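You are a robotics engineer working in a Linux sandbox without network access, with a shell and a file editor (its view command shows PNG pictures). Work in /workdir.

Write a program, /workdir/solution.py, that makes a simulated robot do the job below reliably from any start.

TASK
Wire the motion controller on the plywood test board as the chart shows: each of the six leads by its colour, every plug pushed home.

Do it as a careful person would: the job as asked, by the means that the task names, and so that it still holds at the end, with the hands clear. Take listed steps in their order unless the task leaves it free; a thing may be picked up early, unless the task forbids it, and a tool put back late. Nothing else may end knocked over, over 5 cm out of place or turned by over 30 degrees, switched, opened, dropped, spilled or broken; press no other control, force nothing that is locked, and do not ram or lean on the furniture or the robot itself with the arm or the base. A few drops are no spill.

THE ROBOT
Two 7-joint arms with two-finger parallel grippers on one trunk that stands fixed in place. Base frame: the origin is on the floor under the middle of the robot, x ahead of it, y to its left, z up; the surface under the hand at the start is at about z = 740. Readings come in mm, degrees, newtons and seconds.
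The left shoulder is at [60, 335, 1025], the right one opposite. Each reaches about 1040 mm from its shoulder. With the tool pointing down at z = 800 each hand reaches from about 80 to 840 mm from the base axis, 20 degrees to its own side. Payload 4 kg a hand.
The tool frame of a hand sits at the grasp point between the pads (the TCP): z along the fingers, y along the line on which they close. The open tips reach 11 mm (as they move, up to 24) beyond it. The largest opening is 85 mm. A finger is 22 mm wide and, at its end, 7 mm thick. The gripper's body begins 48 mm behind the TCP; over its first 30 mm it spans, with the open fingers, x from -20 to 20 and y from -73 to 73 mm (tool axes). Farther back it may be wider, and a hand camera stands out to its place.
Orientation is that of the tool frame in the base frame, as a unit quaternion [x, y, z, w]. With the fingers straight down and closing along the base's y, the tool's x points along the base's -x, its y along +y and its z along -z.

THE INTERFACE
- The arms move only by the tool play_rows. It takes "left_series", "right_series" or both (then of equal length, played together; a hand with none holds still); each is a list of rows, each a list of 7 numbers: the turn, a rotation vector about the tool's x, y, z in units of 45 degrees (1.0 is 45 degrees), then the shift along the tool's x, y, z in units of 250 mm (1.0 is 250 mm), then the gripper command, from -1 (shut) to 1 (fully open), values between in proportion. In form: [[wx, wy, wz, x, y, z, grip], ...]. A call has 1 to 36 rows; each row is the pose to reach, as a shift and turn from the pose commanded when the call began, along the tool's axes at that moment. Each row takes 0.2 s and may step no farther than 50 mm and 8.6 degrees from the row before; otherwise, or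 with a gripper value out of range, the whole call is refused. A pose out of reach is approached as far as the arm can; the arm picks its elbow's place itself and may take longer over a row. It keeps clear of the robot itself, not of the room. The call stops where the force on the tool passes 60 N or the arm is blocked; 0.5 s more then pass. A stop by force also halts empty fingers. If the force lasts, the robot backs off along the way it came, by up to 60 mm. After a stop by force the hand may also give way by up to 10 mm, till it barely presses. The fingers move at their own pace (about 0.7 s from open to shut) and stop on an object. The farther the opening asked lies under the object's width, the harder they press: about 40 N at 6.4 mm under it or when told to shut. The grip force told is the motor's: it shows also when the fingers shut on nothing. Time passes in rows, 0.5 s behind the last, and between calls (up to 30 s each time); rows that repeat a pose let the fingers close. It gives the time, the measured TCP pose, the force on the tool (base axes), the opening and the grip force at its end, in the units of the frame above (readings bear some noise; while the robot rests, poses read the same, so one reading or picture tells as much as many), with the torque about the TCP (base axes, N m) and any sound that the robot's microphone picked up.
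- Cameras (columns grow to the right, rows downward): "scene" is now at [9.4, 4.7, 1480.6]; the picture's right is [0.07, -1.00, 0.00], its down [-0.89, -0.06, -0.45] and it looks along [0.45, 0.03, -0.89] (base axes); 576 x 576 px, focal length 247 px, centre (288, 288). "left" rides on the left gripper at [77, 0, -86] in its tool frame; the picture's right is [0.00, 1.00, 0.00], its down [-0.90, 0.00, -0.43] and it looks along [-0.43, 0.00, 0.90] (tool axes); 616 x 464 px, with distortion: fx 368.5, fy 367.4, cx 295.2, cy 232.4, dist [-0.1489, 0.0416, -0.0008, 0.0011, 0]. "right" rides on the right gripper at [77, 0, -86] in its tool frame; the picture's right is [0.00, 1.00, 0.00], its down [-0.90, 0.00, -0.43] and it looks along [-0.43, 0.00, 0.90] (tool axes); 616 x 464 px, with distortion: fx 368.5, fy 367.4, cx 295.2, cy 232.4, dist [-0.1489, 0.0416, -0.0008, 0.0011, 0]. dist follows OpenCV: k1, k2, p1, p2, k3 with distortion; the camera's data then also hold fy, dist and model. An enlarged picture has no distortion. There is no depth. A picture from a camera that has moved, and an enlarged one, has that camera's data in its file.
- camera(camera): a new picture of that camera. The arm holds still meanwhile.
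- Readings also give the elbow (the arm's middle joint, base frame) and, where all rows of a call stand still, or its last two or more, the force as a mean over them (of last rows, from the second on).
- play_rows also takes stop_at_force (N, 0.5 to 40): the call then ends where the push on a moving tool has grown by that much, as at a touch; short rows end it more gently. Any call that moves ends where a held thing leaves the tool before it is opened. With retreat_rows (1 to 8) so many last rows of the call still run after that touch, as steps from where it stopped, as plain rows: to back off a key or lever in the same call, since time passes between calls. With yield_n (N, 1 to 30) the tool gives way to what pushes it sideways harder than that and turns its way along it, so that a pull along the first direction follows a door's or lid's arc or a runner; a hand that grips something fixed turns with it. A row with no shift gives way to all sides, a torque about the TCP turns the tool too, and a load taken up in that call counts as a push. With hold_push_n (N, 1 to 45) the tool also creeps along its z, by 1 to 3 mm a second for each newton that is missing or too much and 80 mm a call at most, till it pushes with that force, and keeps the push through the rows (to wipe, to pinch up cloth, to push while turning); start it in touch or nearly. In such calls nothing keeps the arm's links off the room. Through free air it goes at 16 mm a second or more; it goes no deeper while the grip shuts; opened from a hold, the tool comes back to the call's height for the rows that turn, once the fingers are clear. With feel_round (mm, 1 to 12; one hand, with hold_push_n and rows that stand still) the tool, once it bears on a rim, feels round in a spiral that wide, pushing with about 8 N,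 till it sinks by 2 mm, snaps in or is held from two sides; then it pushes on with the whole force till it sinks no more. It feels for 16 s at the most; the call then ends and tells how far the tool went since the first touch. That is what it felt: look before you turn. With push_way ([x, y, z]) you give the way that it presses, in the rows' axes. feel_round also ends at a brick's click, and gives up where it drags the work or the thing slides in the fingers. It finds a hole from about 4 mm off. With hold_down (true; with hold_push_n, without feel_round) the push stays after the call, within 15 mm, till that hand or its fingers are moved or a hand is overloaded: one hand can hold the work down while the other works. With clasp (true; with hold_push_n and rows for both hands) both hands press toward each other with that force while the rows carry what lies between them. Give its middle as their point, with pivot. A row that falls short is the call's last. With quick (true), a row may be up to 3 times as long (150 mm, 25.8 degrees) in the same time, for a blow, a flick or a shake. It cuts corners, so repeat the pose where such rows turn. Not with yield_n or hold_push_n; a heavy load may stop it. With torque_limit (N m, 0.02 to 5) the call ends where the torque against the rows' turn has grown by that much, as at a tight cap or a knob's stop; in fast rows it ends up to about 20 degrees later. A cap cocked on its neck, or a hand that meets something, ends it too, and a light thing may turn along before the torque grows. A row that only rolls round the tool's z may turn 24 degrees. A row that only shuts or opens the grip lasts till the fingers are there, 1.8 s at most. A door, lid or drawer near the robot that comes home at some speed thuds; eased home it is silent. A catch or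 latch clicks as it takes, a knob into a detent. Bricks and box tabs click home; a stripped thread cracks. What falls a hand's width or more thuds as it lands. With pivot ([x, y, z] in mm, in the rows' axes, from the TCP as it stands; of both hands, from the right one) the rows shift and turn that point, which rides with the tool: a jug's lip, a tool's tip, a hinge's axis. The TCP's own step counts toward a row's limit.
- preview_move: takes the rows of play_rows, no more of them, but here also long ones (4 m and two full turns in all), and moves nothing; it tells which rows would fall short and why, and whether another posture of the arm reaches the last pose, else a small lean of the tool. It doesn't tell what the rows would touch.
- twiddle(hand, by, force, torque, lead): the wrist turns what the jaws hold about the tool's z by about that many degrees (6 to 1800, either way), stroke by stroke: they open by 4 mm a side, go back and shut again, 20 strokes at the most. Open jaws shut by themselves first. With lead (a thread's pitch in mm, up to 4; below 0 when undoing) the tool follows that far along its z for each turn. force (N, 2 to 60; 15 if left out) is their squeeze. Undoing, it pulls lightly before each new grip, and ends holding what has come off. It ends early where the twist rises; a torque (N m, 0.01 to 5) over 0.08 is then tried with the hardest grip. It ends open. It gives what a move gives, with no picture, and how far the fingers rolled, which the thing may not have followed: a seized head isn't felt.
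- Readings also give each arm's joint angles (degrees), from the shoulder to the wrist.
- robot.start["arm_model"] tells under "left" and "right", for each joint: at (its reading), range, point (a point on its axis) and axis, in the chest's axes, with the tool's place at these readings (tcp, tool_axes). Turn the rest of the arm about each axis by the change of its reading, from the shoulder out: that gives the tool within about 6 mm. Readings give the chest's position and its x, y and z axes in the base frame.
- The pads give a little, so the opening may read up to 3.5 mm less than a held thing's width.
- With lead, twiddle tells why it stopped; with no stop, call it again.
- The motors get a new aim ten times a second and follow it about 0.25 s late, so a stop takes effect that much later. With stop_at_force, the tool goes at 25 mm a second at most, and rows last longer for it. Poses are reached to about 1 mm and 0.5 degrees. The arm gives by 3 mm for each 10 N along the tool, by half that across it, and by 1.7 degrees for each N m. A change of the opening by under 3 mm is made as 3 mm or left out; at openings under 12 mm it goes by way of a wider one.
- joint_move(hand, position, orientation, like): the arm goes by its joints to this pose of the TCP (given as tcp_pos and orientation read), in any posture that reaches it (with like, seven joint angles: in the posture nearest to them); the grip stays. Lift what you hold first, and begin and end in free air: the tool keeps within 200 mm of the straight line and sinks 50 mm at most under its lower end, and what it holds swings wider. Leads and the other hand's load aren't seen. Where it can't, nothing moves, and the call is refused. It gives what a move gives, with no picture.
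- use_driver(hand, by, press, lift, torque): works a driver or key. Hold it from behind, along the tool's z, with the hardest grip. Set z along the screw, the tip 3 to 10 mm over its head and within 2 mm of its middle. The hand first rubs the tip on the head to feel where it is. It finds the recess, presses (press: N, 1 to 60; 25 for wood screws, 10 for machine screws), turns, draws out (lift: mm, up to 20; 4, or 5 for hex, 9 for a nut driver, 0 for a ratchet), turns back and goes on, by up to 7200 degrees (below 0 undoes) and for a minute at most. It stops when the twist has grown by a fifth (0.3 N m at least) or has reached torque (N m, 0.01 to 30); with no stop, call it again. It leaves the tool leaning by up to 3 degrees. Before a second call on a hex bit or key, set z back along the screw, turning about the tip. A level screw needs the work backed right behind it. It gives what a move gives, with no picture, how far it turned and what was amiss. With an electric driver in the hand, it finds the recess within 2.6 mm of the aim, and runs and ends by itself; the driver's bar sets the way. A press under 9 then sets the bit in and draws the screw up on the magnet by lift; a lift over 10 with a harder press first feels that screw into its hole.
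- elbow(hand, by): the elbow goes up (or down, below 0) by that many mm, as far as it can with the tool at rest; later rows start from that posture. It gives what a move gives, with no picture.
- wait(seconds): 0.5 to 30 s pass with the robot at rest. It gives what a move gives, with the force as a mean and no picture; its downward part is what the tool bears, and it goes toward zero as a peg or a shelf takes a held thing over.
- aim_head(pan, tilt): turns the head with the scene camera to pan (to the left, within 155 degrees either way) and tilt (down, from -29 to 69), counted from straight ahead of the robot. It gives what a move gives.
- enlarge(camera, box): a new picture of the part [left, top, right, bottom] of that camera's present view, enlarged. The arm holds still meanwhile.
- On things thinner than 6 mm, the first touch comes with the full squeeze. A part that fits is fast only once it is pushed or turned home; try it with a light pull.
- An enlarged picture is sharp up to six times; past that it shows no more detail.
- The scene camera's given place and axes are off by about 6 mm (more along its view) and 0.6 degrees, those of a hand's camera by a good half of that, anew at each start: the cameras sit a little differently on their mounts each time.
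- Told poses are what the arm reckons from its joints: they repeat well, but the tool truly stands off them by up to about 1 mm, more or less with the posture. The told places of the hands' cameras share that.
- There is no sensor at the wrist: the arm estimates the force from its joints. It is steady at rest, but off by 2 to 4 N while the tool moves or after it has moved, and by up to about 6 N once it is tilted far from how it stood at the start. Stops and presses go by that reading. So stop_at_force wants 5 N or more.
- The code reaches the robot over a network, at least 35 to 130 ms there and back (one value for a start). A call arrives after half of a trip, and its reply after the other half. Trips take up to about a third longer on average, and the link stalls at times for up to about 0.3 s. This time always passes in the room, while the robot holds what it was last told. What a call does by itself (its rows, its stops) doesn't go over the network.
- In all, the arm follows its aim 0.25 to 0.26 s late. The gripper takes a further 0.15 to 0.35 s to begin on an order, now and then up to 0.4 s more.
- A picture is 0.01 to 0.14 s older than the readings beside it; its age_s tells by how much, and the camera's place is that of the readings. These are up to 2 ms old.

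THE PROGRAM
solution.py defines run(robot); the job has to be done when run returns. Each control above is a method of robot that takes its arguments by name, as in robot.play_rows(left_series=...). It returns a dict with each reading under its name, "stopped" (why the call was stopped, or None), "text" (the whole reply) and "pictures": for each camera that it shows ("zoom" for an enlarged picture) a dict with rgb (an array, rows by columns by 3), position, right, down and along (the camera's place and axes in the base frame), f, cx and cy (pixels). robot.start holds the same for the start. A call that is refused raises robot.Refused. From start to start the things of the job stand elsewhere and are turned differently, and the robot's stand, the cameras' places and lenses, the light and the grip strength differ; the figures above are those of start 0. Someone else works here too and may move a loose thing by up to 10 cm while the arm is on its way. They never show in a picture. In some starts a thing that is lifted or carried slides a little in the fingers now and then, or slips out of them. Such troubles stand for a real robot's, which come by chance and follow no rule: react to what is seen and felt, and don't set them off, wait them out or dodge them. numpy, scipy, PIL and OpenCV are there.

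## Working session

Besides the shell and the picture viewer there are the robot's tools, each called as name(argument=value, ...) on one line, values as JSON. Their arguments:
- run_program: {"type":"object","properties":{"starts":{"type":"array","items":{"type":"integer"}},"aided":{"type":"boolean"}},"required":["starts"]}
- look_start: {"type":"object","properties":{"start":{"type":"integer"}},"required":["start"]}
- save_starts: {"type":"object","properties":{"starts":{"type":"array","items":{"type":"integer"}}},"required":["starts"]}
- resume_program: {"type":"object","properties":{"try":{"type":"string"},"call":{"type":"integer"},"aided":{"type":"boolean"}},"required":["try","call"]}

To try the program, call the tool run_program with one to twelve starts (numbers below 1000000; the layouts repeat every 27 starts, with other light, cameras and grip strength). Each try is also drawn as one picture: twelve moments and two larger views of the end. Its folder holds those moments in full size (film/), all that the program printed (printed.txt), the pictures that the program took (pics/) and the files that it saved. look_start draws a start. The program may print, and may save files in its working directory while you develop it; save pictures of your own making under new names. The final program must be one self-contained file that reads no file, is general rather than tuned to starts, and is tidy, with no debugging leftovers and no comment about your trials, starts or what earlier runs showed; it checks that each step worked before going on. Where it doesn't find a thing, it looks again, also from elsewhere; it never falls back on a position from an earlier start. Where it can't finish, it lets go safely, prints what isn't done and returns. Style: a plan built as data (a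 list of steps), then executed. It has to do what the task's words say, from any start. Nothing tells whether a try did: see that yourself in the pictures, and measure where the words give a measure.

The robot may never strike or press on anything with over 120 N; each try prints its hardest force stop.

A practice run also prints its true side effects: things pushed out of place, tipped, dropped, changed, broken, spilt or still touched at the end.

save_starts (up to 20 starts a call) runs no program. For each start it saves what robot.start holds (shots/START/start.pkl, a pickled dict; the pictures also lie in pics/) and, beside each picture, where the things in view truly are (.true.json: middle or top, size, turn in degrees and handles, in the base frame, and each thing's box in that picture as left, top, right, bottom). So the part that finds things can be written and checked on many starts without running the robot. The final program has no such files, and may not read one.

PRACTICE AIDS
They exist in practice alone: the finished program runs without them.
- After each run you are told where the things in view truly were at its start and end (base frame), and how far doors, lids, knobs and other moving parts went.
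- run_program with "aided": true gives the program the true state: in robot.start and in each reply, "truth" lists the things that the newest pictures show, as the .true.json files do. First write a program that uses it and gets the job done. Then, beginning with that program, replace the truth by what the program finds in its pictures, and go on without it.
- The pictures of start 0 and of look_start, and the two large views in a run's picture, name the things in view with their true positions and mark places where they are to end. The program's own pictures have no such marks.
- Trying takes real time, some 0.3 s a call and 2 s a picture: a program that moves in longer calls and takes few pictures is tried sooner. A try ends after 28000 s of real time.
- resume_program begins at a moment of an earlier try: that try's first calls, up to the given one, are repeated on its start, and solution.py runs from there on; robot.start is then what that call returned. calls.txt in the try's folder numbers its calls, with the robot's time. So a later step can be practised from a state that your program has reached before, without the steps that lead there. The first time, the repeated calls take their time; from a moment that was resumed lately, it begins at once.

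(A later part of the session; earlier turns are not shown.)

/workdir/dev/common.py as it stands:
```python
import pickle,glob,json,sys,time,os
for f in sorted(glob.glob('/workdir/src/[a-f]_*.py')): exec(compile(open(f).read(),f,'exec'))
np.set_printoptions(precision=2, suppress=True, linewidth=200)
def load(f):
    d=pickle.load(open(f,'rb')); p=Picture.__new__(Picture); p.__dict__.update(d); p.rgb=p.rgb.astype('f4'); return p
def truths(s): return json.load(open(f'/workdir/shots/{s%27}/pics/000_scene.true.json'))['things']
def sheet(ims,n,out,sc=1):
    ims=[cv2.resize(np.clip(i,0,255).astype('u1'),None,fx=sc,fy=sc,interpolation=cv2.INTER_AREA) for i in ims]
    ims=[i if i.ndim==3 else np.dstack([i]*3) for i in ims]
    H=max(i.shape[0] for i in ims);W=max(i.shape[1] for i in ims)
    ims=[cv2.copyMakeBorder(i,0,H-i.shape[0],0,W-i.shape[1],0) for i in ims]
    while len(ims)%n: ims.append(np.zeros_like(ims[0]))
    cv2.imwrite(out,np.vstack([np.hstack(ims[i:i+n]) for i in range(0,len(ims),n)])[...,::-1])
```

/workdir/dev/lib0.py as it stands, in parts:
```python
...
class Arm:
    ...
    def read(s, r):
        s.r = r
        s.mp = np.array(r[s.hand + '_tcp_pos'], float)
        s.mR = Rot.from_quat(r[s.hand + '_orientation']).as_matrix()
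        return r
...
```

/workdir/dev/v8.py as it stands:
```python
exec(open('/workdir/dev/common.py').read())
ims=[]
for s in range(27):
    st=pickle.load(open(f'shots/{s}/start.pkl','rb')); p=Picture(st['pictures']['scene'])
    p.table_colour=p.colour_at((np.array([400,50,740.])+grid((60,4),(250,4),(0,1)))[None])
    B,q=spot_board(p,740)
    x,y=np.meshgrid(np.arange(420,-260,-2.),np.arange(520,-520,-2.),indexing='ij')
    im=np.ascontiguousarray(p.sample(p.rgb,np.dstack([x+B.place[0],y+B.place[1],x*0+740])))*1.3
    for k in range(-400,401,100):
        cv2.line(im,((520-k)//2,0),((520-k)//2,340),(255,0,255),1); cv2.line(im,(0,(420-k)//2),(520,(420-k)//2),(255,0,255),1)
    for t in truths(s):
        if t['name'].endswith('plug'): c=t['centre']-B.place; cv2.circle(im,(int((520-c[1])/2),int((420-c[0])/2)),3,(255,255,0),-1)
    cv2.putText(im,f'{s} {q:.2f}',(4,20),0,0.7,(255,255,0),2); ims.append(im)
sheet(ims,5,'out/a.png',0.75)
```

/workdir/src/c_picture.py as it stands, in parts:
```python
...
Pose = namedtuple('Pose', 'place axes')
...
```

View /workdir/out/a.png

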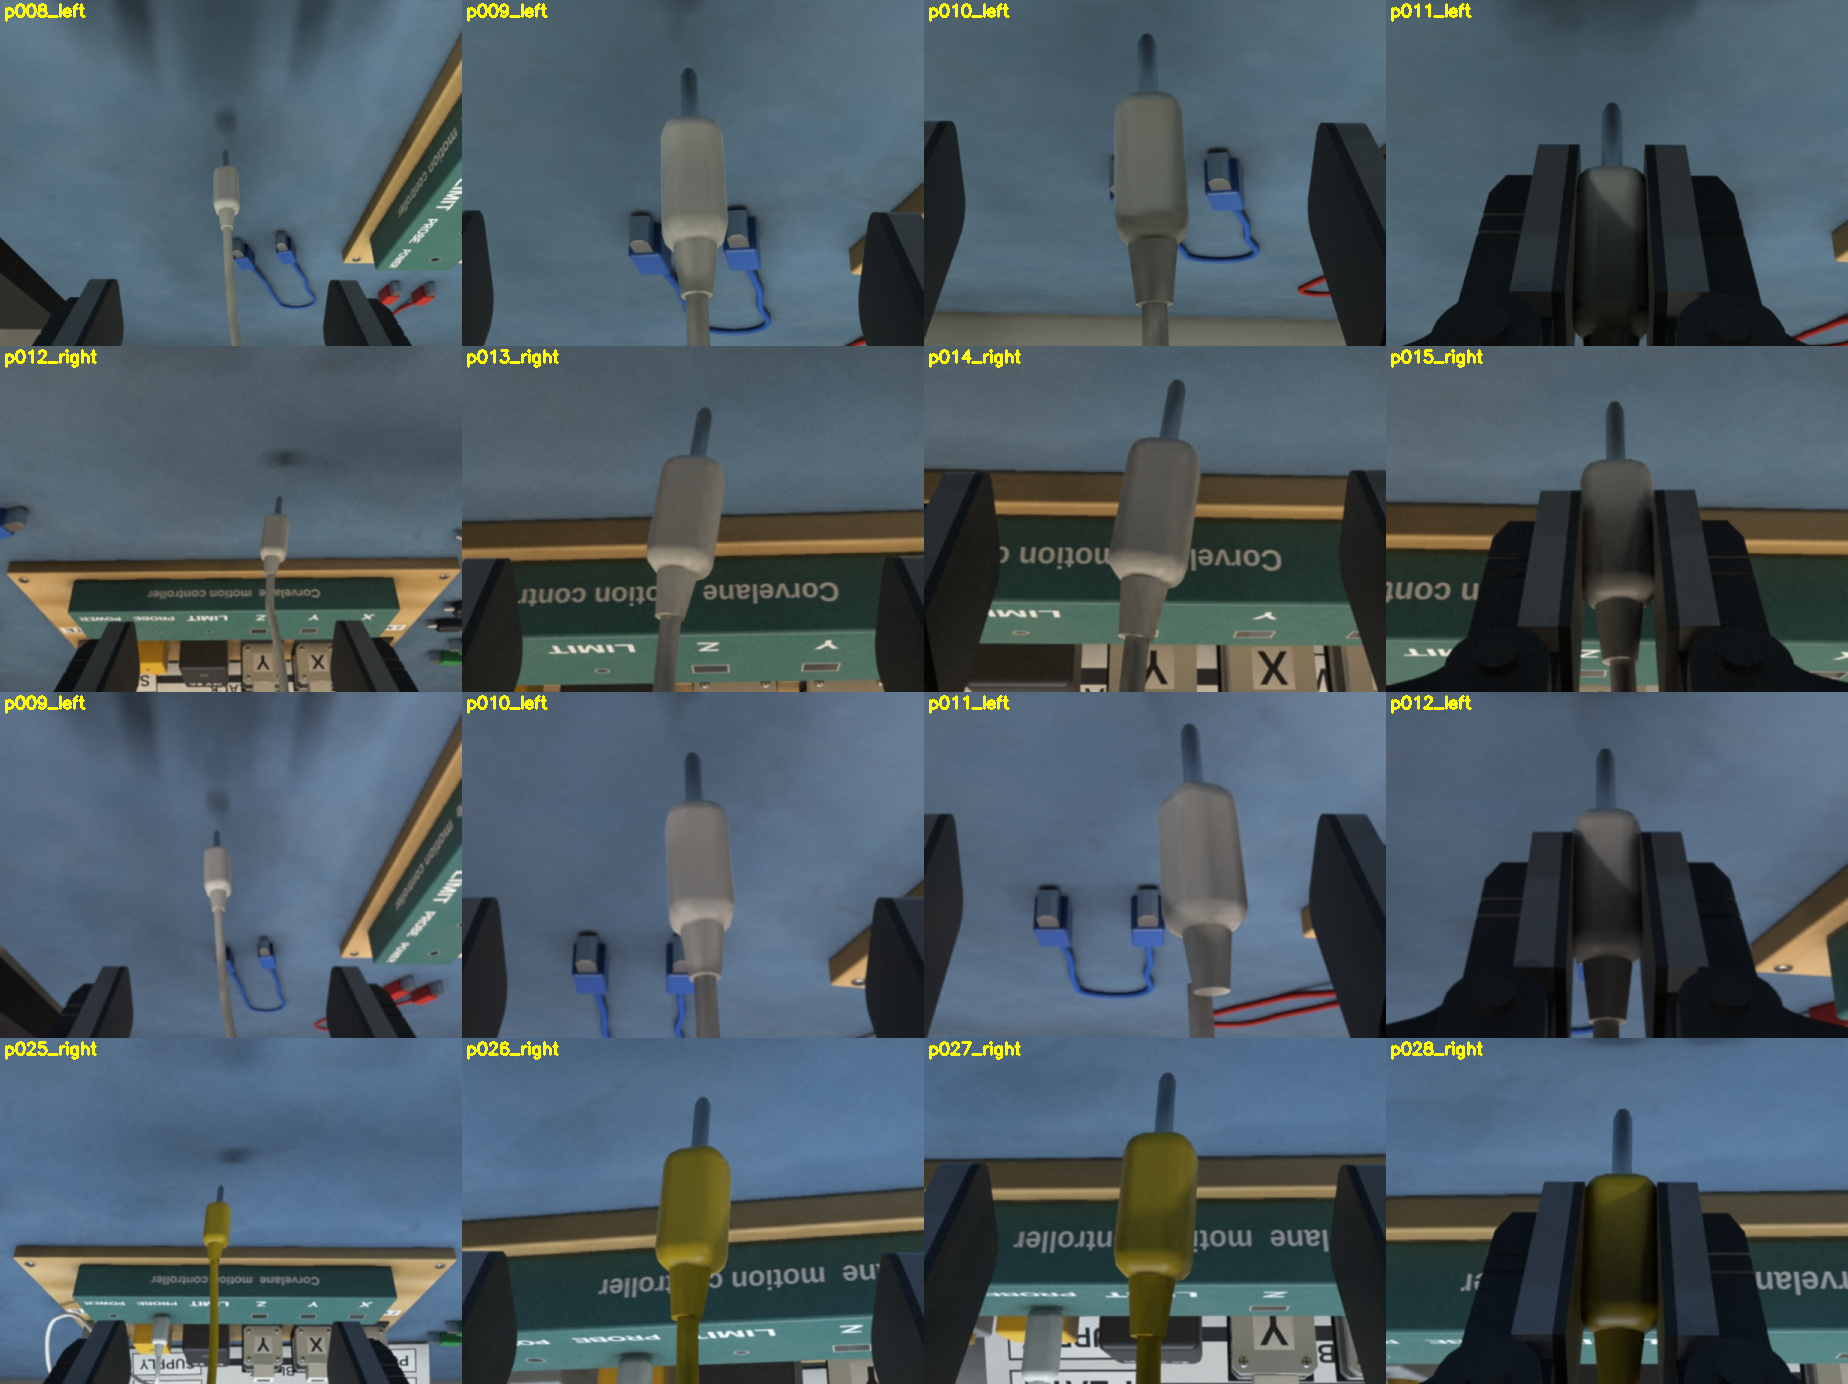

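```bash
cd /workdir && cat > dev/w1.py <<'E'
exec(open('/workdir/dev/common.py').read())
for r in ('013_start3','013_start12'):
    for f in sorted(glob.glob(f'runs/{r}/f*_plug.pkl')):
        d=pickle.load(open(f,'rb')); n=d['pics'][-1]
        p=load(glob.glob(f'runs/{r}/p{n:03d}_*.pkl')[0])
        res=Pose(*d['result'])
        ts=[t for t in p.truth if t['name']==d['colour']+' plug']
        print(r,n,'fit centre',res.place-res.axes[:,2]*8.5, 'q %.2f'%d['q'])
        for t in ts:
            if t['centre'][2]<850: print('      ',{k:v for k,v in t.items() if k not in ('name',)})
E
python3 dev/w1.py; cat runs/013_start12/calls.txt | tail -30
```

```text
013_start3 8 fit centre [403.13 -26.54 787.36] q 1.00
       {'centre': [404.0, -20.0, 796.0], 'size': [13.0, 12.0, 49.0], 'yaw': -81.0, 'tilt': 3, 'foot_top_z': [771.0, 821.0]}
013_start3 9 fit centre [403.63 -23.44 791.87] q 0.98
       {'centre': [404.0, -20.0, 796.0], 'size': [13.0, 12.0, 49.0], 'yaw': -81.0, 'tilt': 3, 'foot_top_z': [771.0, 821.0]}
013_start3 10 fit centre [405.09 -45.5  782.62] q 0.61
       {'centre': [404.0, -20.0, 796.0], 'size': [13.0, 12.0, 49.0], 'yaw': -81.0, 'tilt': 3, 'foot_top_z': [771.0, 821.0]}
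013_start3 12 fit centre [402.83  -4.04 791.47] q 1.00
       {'centre': [407.0, -3.0, 793.0], 'size': [13.0, 12.0, 49.0], 'yaw': 100.0, 'tilt': 9, 'foot_top_z': [767.0, 818.0]}
013_start3 13 fit centre [405.58  -3.99 791.  ] q 0.98
       {'centre': [407.0, -3.0, 793.0], 'size': [13.0, 12.0, 49.0], 'yaw': 100.0, 'tilt': 9, 'foot_top_z': [767.0, 818.0]}
013_start3 14 fit centre [407.75  -3.54 790.69] q 0.84
       {'centre': [407.0, -3.0, 793.0], 'size': [13.0, 12.0, 49.0], 'yaw': 100.0, 'tilt': 9, 'foot_top_z': [767.0, 818.0]}
013_start12 8 fit centre [451.13 119.98 777.81] q 1.00
       {'centre': [452.0, 137.0, 794.0], 'size': [13.0, 12.0, 49.0], 'yaw': -79.0, 'tilt': 3, 'foot_top_z': [769.0, 819.0]}
013_start12 9 fit centre [450.92 129.01 785.38] q 1.00
       {'centre': [452.0, 137.0, 794.0], 'size': [13.0, 12.0, 49.0], 'yaw': -79.0, 'tilt': 3, 'foot_top_z': [769.0, 819.0]}
013_start12 10 fit centre [452.06 131.08 788.66] q 0.91
       {'centre': [452.0, 137.0, 794.0], 'size': [13.0, 12.0, 49.0], 'yaw': -79.0, 'tilt': 3, 'foot_top_z': [769.0, 819.0]}
013_start12 11 fit centre [460.06 136.16 791.05] q 0.50
       {'centre': [461.0, 135.0, 793.0], 'size': [13.0, 12.0, 49.0], 'yaw': -104.0, 'tilt': 3, 'foot_top_z': [768.0, 818.0]}
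013_start12 13 fit centre [462.18 149.55 769.08] q 0.77
       {'centre': [460.0, 149.0, 775.0], 'size': [13.0, 12.0, 49.0], 'yaw': 103.0, 'tilt': 9, 'foot_top_z': [749.0, 800.0]}
013_start12 14 fit centre [455.94 150.64 775.29] q 0.52
       {'centre': [460.0, 149.0, 775.0], 'size': [13.0, 12.0, 49.0], 'yaw': 103.0, 'tilt': 9, 'foot_top_z': [749.0, 800.0]}
013_start12 15 fit centre [458.99 150.3  772.81] q 0.74
       {'centre': [460.0, 149.0, 775.0], 'size': [13.0, 12.0, 49.0], 'yaw': 103.0, 'tilt': 9, 'foot_top_z': [749.0, 800.0]}
013_start12 25 fit centre [463.47 115.75 781.57] q 0.91
       {'centre': [461.0, 116.0, 786.0], 'size': [13.0, 12.0, 49.0], 'yaw': -80.0, 'tilt': 3, 'foot_top_z': [761.0, 811.0]}
013_start12 26 fit centre [461.23 116.82 783.78] q 0.95
       {'centre': [461.0, 116.0, 786.0], 'size': [13.0, 12.0, 49.0], 'yaw': -80.0, 'tilt': 3, 'foot_top_z': [761.0, 811.0]}
013_start12 27 fit centre [469.05 115.72 781.22] q 0.82
       {'centre': [461.0, 116.0, 786.0], 'size': [13.0, 12.0, 49.0], 'yaw': -80.0, 'tilt': 3, 'foot_top_z': [761.0, 811.0]}
013_start12 29 fit centre [382.76 227.02 773.72] q 0.00
96 219.8 s play_rows
97 221.1 s play_rows
98 221.2 s camera
99 222.7 s play_rows
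100 224.3 s play_rows
101 225.9 s play_rows
102 229.8 s play_rows
103 232.5 s play_rows
104 238.5 s play_rows
105 241.7 s play_rows
106 242.9 s play_rows
107 258.4 s wait
108 258.5 s enlarge
109 260.3 s play_rows
110 260.4 s enlarge
111 261.5 s play_rows
112 261.5 s enlarge
113 262.4 s play_rows
114 264.1 s play_rows
115 264.2 s enlarge
116 266.8 s play_rows
117 269.7 s play_rows
118 271.2 s play_rows
119 273.2 s play_rows
120 275.0 s play_rows
121 276.1 s play_rows
122 281.6 s play_rows
123 282.8 s play_rows
124 298.3 s wait
125 298.4 s enlarge
```

```bash
cd /workdir && sed -n 36,62p runs/013_start12/calls.txt; echo; sed -n 36,52p runs/013_start3/calls.txt; cat runs/013_start12/printed.txt | head; python3 - <<'E'
import pickle,numpy as np
for n in (9,10,11,12):
    d=pickle.load(open(f'/workdir/runs/013_start12/p{n:03d}_left.pkl','rb'))
    print(n,d['tool'][0],d['width'],[ (t['name'],t['centre'],t.get('yaw'),t.get('tilt')) for t in d['truth'] if 'white' in t['name']])
E
ls runs/013_start12/pics | head -40
```

```text
36 82.2 s play_rows
37 83.4 s play_rows
38 98.9 s wait
39 99.0 s enlarge
40 101.9 s play_rows
41 103.2 s play_rows
42 103.9 s play_rows
43 105.1 s play_rows
44 120.7 s wait
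45 120.7 s enlarge
46 122.6 s play_rows
47 122.7 s enlarge
48 125.6 s play_rows
49 125.7 s enlarge
50 126.6 s play_rows
51 128.5 s play_rows
52 128.6 s enlarge
53 132.4 s play_rows
54 135.1 s play_rows
55 136.8 s play_rows
56 138.8 s play_rows
57 140.6 s play_rows
58 141.7 s play_rows
59 145.5 s play_rows
60 146.7 s play_rows
61 162.2 s wait
62 162.3 s enlarge

36 92.5 s play_rows
37 93.7 s play_rows
38 109.3 s wait
39 109.4 s enlarge
40 111.5 s play_rows
41 111.6 s enlarge
42 112.8 s play_rows
43 112.9 s enlarge
44 113.8 s play_rows
45 115.6 s play_rows
46 115.7 s enlarge
47 118.5 s play_rows
48 121.1 s play_rows
49 122.7 s play_rows
50 124.7 s play_rows
51 126.5 s play_rows
52 127.7 s play_rows
CRASH taker, lead)
  File "solution.py", line 1114, in g
    try: r = f(self, *a, **k)
             ~^^^^^^^^^^^^^^^
  File "solution.py", line 953, in find_hanging
    raise Setback(f'the {lead.colour} plug does not hang where it should')
<run_path>.Setback: the yellow plug does not hang where it should

9 [456.4 189.8 888.2] 60.4 [('white lead', [466.0, 130.0, 973.0], None, None), ('white plug', [432.0, 72.0, 1112.0], -13.0, 89), ('white plug', [452.0, 137.0, 794.0], -79.0, 3)]
10 [443.8 159.1 831.6] 60.4 [('white lead', [466.0, 130.0, 973.0], None, None), ('white plug', [432.0, 72.0, 1112.0], -13.0, 89), ('white plug', [452.0, 137.0, 794.0], -79.0, 3)]
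11 [448.3 144.6 810.9] 60.4 [('white lead', [469.0, 126.0, 973.0], None, None), ('white plug', [432.0, 72.0, 1112.0], -13.0, 89), ('white plug', [461.0, 135.0, 793.0], -104.0, 3)]
12 [457.5 148.7 812.2] 12.2 [('white lead', [468.0, 129.0, 973.0], None, None), ('white plug', [432.0, 72.0, 1112.0], -13.0, 89), ('white plug', [460.0, 138.0, 793.0], -80.0, 0)]
000_left.json
000_left.png
000_right.json
000_right.png
000_scene.json
000_scene.png
005_scene.json
005_scene.png
010_zoom.json
010_zoom.png
017_zoom.json
017_zoom.png
025_right.json
025_right.png
030_zoom.json
030_zoom.png
031_zoom.json
031_zoom.png
037_right.json
037_right.png
051_zoom.json
051_zoom.png
059_zoom.json
059_zoom.png
061_zoom.json
061_zoom.png
063_zoom.json
063_zoom.png
067_zoom.json
067_zoom.png
080_zoom.json
080_zoom.png
082_zoom.json
082_zoom.png
084_zoom.json
084_zoom.png
087_zoom.json
087_zoom.png
093_zoom.json
093_zoom.png
```

```bash
cd /workdir && cat dev/sim1.py dev/sim2.py; python3 - <<'E'
import pickle
st=pickle.load(open('/workdir/shots/0/start.pkl','rb'))
print(st['arm_model']['left']['range']); print(st['arm_model']['left']['point'])
E
```

```text
exec(open('dev/lib0.py').read()); exec(open('dev/kin.py').read())
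np.set_printoptions(precision=0, suppress=True, linewidth=200)
d=pickle.load(open('shots/0/start.pkl','rb'))
K={h:Chain(d,h) for h in ['left','right']}
def lean(u,deg):
    u=unit(u); a=math.radians(deg); z=-u*math.sin(a)-UP*math.cos(a); x=u*math.cos(a)-UP*math.sin(a)
    return np.column_stack([x,np.cross(z,x),z])
class S:
    def __init__(s,h,q): s.h=h; s.q=np.array(q,float); s.log=[]
    def go(s,tag,p,R,n=None):
        p0,R0,_,_=K[s.h].fk(s.q); p=np.array(p,float); rv=Rot.from_matrix(R0.T@R).as_rotvec()
        n=max(2,int(np.linalg.norm(p-p0)/30),int(np.linalg.norm(rv)/.12)); Q=[s.q];E=[];ee=0
        for i in range(1,n+1):
            s.q,e=K[s.h].ik(p0+(p-p0)*i/n,R0@Rot.from_rotvec(rv*i/n).as_matrix(),s.q,margin=0); Q.append(s.q); ee=max(ee,e); E.append(K[s.h].fk(s.q)[2][3])
        Q=np.array(Q); E=np.array(E); m=np.minimum(Q-K[s.h].lo,K[s.h].hi-Q).min(0)
        print(f'{s.h[0]} {tag:10s} q',s.q,'elbow',E[-1],'miny %.0f minz %.0f'%(E[:,1].min(),E[:,2].min()),'margin %.0f j%d'%(m.min(),m.argmin()+1),'step %.0f'%np.abs(np.diff(Q,axis=0)).max(),'ERR %.2f'%ee if ee else '')
def top(h,p,R,q):
    q,_=K[h].ik(np.array(p,float),R,q)
    best=q
    for it in range(200):
        c=[K[h].ik(np.array(p,float),R,best+np.random.randn(7)*4) for _ in range(2)]
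        for q2,e in c:
            if not e and K[h].fk(q2)[2][3][2]>K[h].fk(best)[2][3][2]: best=q2
    return best
X=np.array([1.,0,0]);Y=np.array([0,1.,0])
if __name__=='__main__':
  for Bx,By in [(545,-30),(625,138),(625,-30),(545,138)]:
    print('=====',Bx,By)
    B=np.array([Bx,By,782.]); St=np.array([Bx-160,By*0.6,0])
    parkR=np.array([400,By-330,1120.]); parkL=np.array([400,By+330,1120.])
    q=top('right',parkR,lean(-Y,0),[0,20,0,85,0,80,90]); print(q)
    R=S('right',q)
    R.go('pick',[Bx+60,By-280,765],lean(-Y,0))
    R.go('lift',[Bx-30,By-280,1130],lean(-Y,0))
    R.go('yaw',[St[0],By-280,1130],lean(X,0))
    R.go('hold',St+[0,-60,1100],lean(Y,0))
    R.go('lay',St+[0,-120,775],lean(Y,0))
    R.go('up',St+[0,-200,900],lean(X,0))
    R.go('up',St+[0,-200,900],lean(-Y,0))
    R.go('take',St+[-60,0,820],lean(-X,35))
    R.go('X',B+[0,105,50],lean(-X,35))
    R.go('POWER',B+[0,-105,30],lean(-X,35))
    R.go('park',parkR,lean(-Y,0))
    R.go('take',St+[-60,0,820],lean(-X,35))
    R.go('hold',St+[-90,0,1100],lean(-X,-20))
    R.go('X',B+[0,105,50],lean(-X,35))
    R.go('park',parkR,lean(-Y,0))
    q=top('left',parkL,lean(Y,0),[0,20,0,85,0,80,-90]); print(q)
    L=S('left',q)
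    L.go('pick',[Bx+60,By+280,765],lean(Y,0))
    L.go('lift',[Bx-30,By+280,1130],lean(Y,0))
    L.go('yaw',[St[0],By+280,1130],lean(X,0))
    L.go('hold',St+[0,60,1100],lean(-Y,0))
    L.go('lay',St+[0,120,775],lean(-Y,0))
    L.go('up',St+[0,200,900],lean(X,0))
    L.go('take',St+[0,60,820],lean(Y,35))
    L.go('ZM',B+[110,146,80],lean(Y,35))
    L.go('PLATE',B+[104,-148,30],lean(rot(UP,30)@Y,35))
    L.go('park',parkL,lean(Y,0))
    L.go('take',St+[0,60,820],lean(Y,35))
    L.go('hold',St+[0,90,1100],lean(Y,-20))
    L.go('YM',B+[110,30,80],lean(Y,35))
    L.go('park',parkL,lean(Y,0))
__name__='x'
exec(open('dev/sim1.py').read())
for Bx,By in [(545,-30),(625,138),(625,-30),(545,138)]:
    print('=====',Bx,By)
    B=np.array([Bx,By,782.]); St=np.array([Bx-160,By*0.6,0])
    parkR=np.array([400,By-330,1120.])
    q=top('right',parkR,lean(Y,0),[0,20,0,85,0,80,90]); print(q)
    R=S('right',q)
    R.go('hold',St+[0,-60,1100],lean(Y,0))
    R.go('lay',St+[0,-120,775],lean(Y,0))
    R.go('up',St+[0,-200,900],lean(Y,0))
    R.go('take',St+[-60,0,820],lean(-X,35))
    R.go('X',B+[0,105,50],lean(-X,35))
    R.go('POWER',B+[0,-105,30],lean(-X,35))
    R.go('park',parkR,lean(Y,0))
    R.go('take',St+[-60,0,820],lean(-X,35))
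    R.go('hold',St+[-90,0,1100],lean(-X,-10))
    R.go('X',B+[0,105,50],lean(-X,35))
    R.go('park',parkR,lean(Y,0))
[[-175.0, 175.0], [-126.0, 126.0], [-175.0, 175.0], [2.0, 145.0], [-175.0, 175.0], [-117.0, 117.0], [-175.0, 175.0]]
[[60.0, 330.0, -128.4], [59.7, 335.4, 0.0], [166.5, 347.3, 181.0], [270.4, 347.7, 364.0], [434.0, 222.2, 333.2], [518.7, 160.8, 316.5], [518.9, 161.0, 149.1]]
```

```bash
cd /workdir && python3 dev/v8.py
```

```text
(no output)
```

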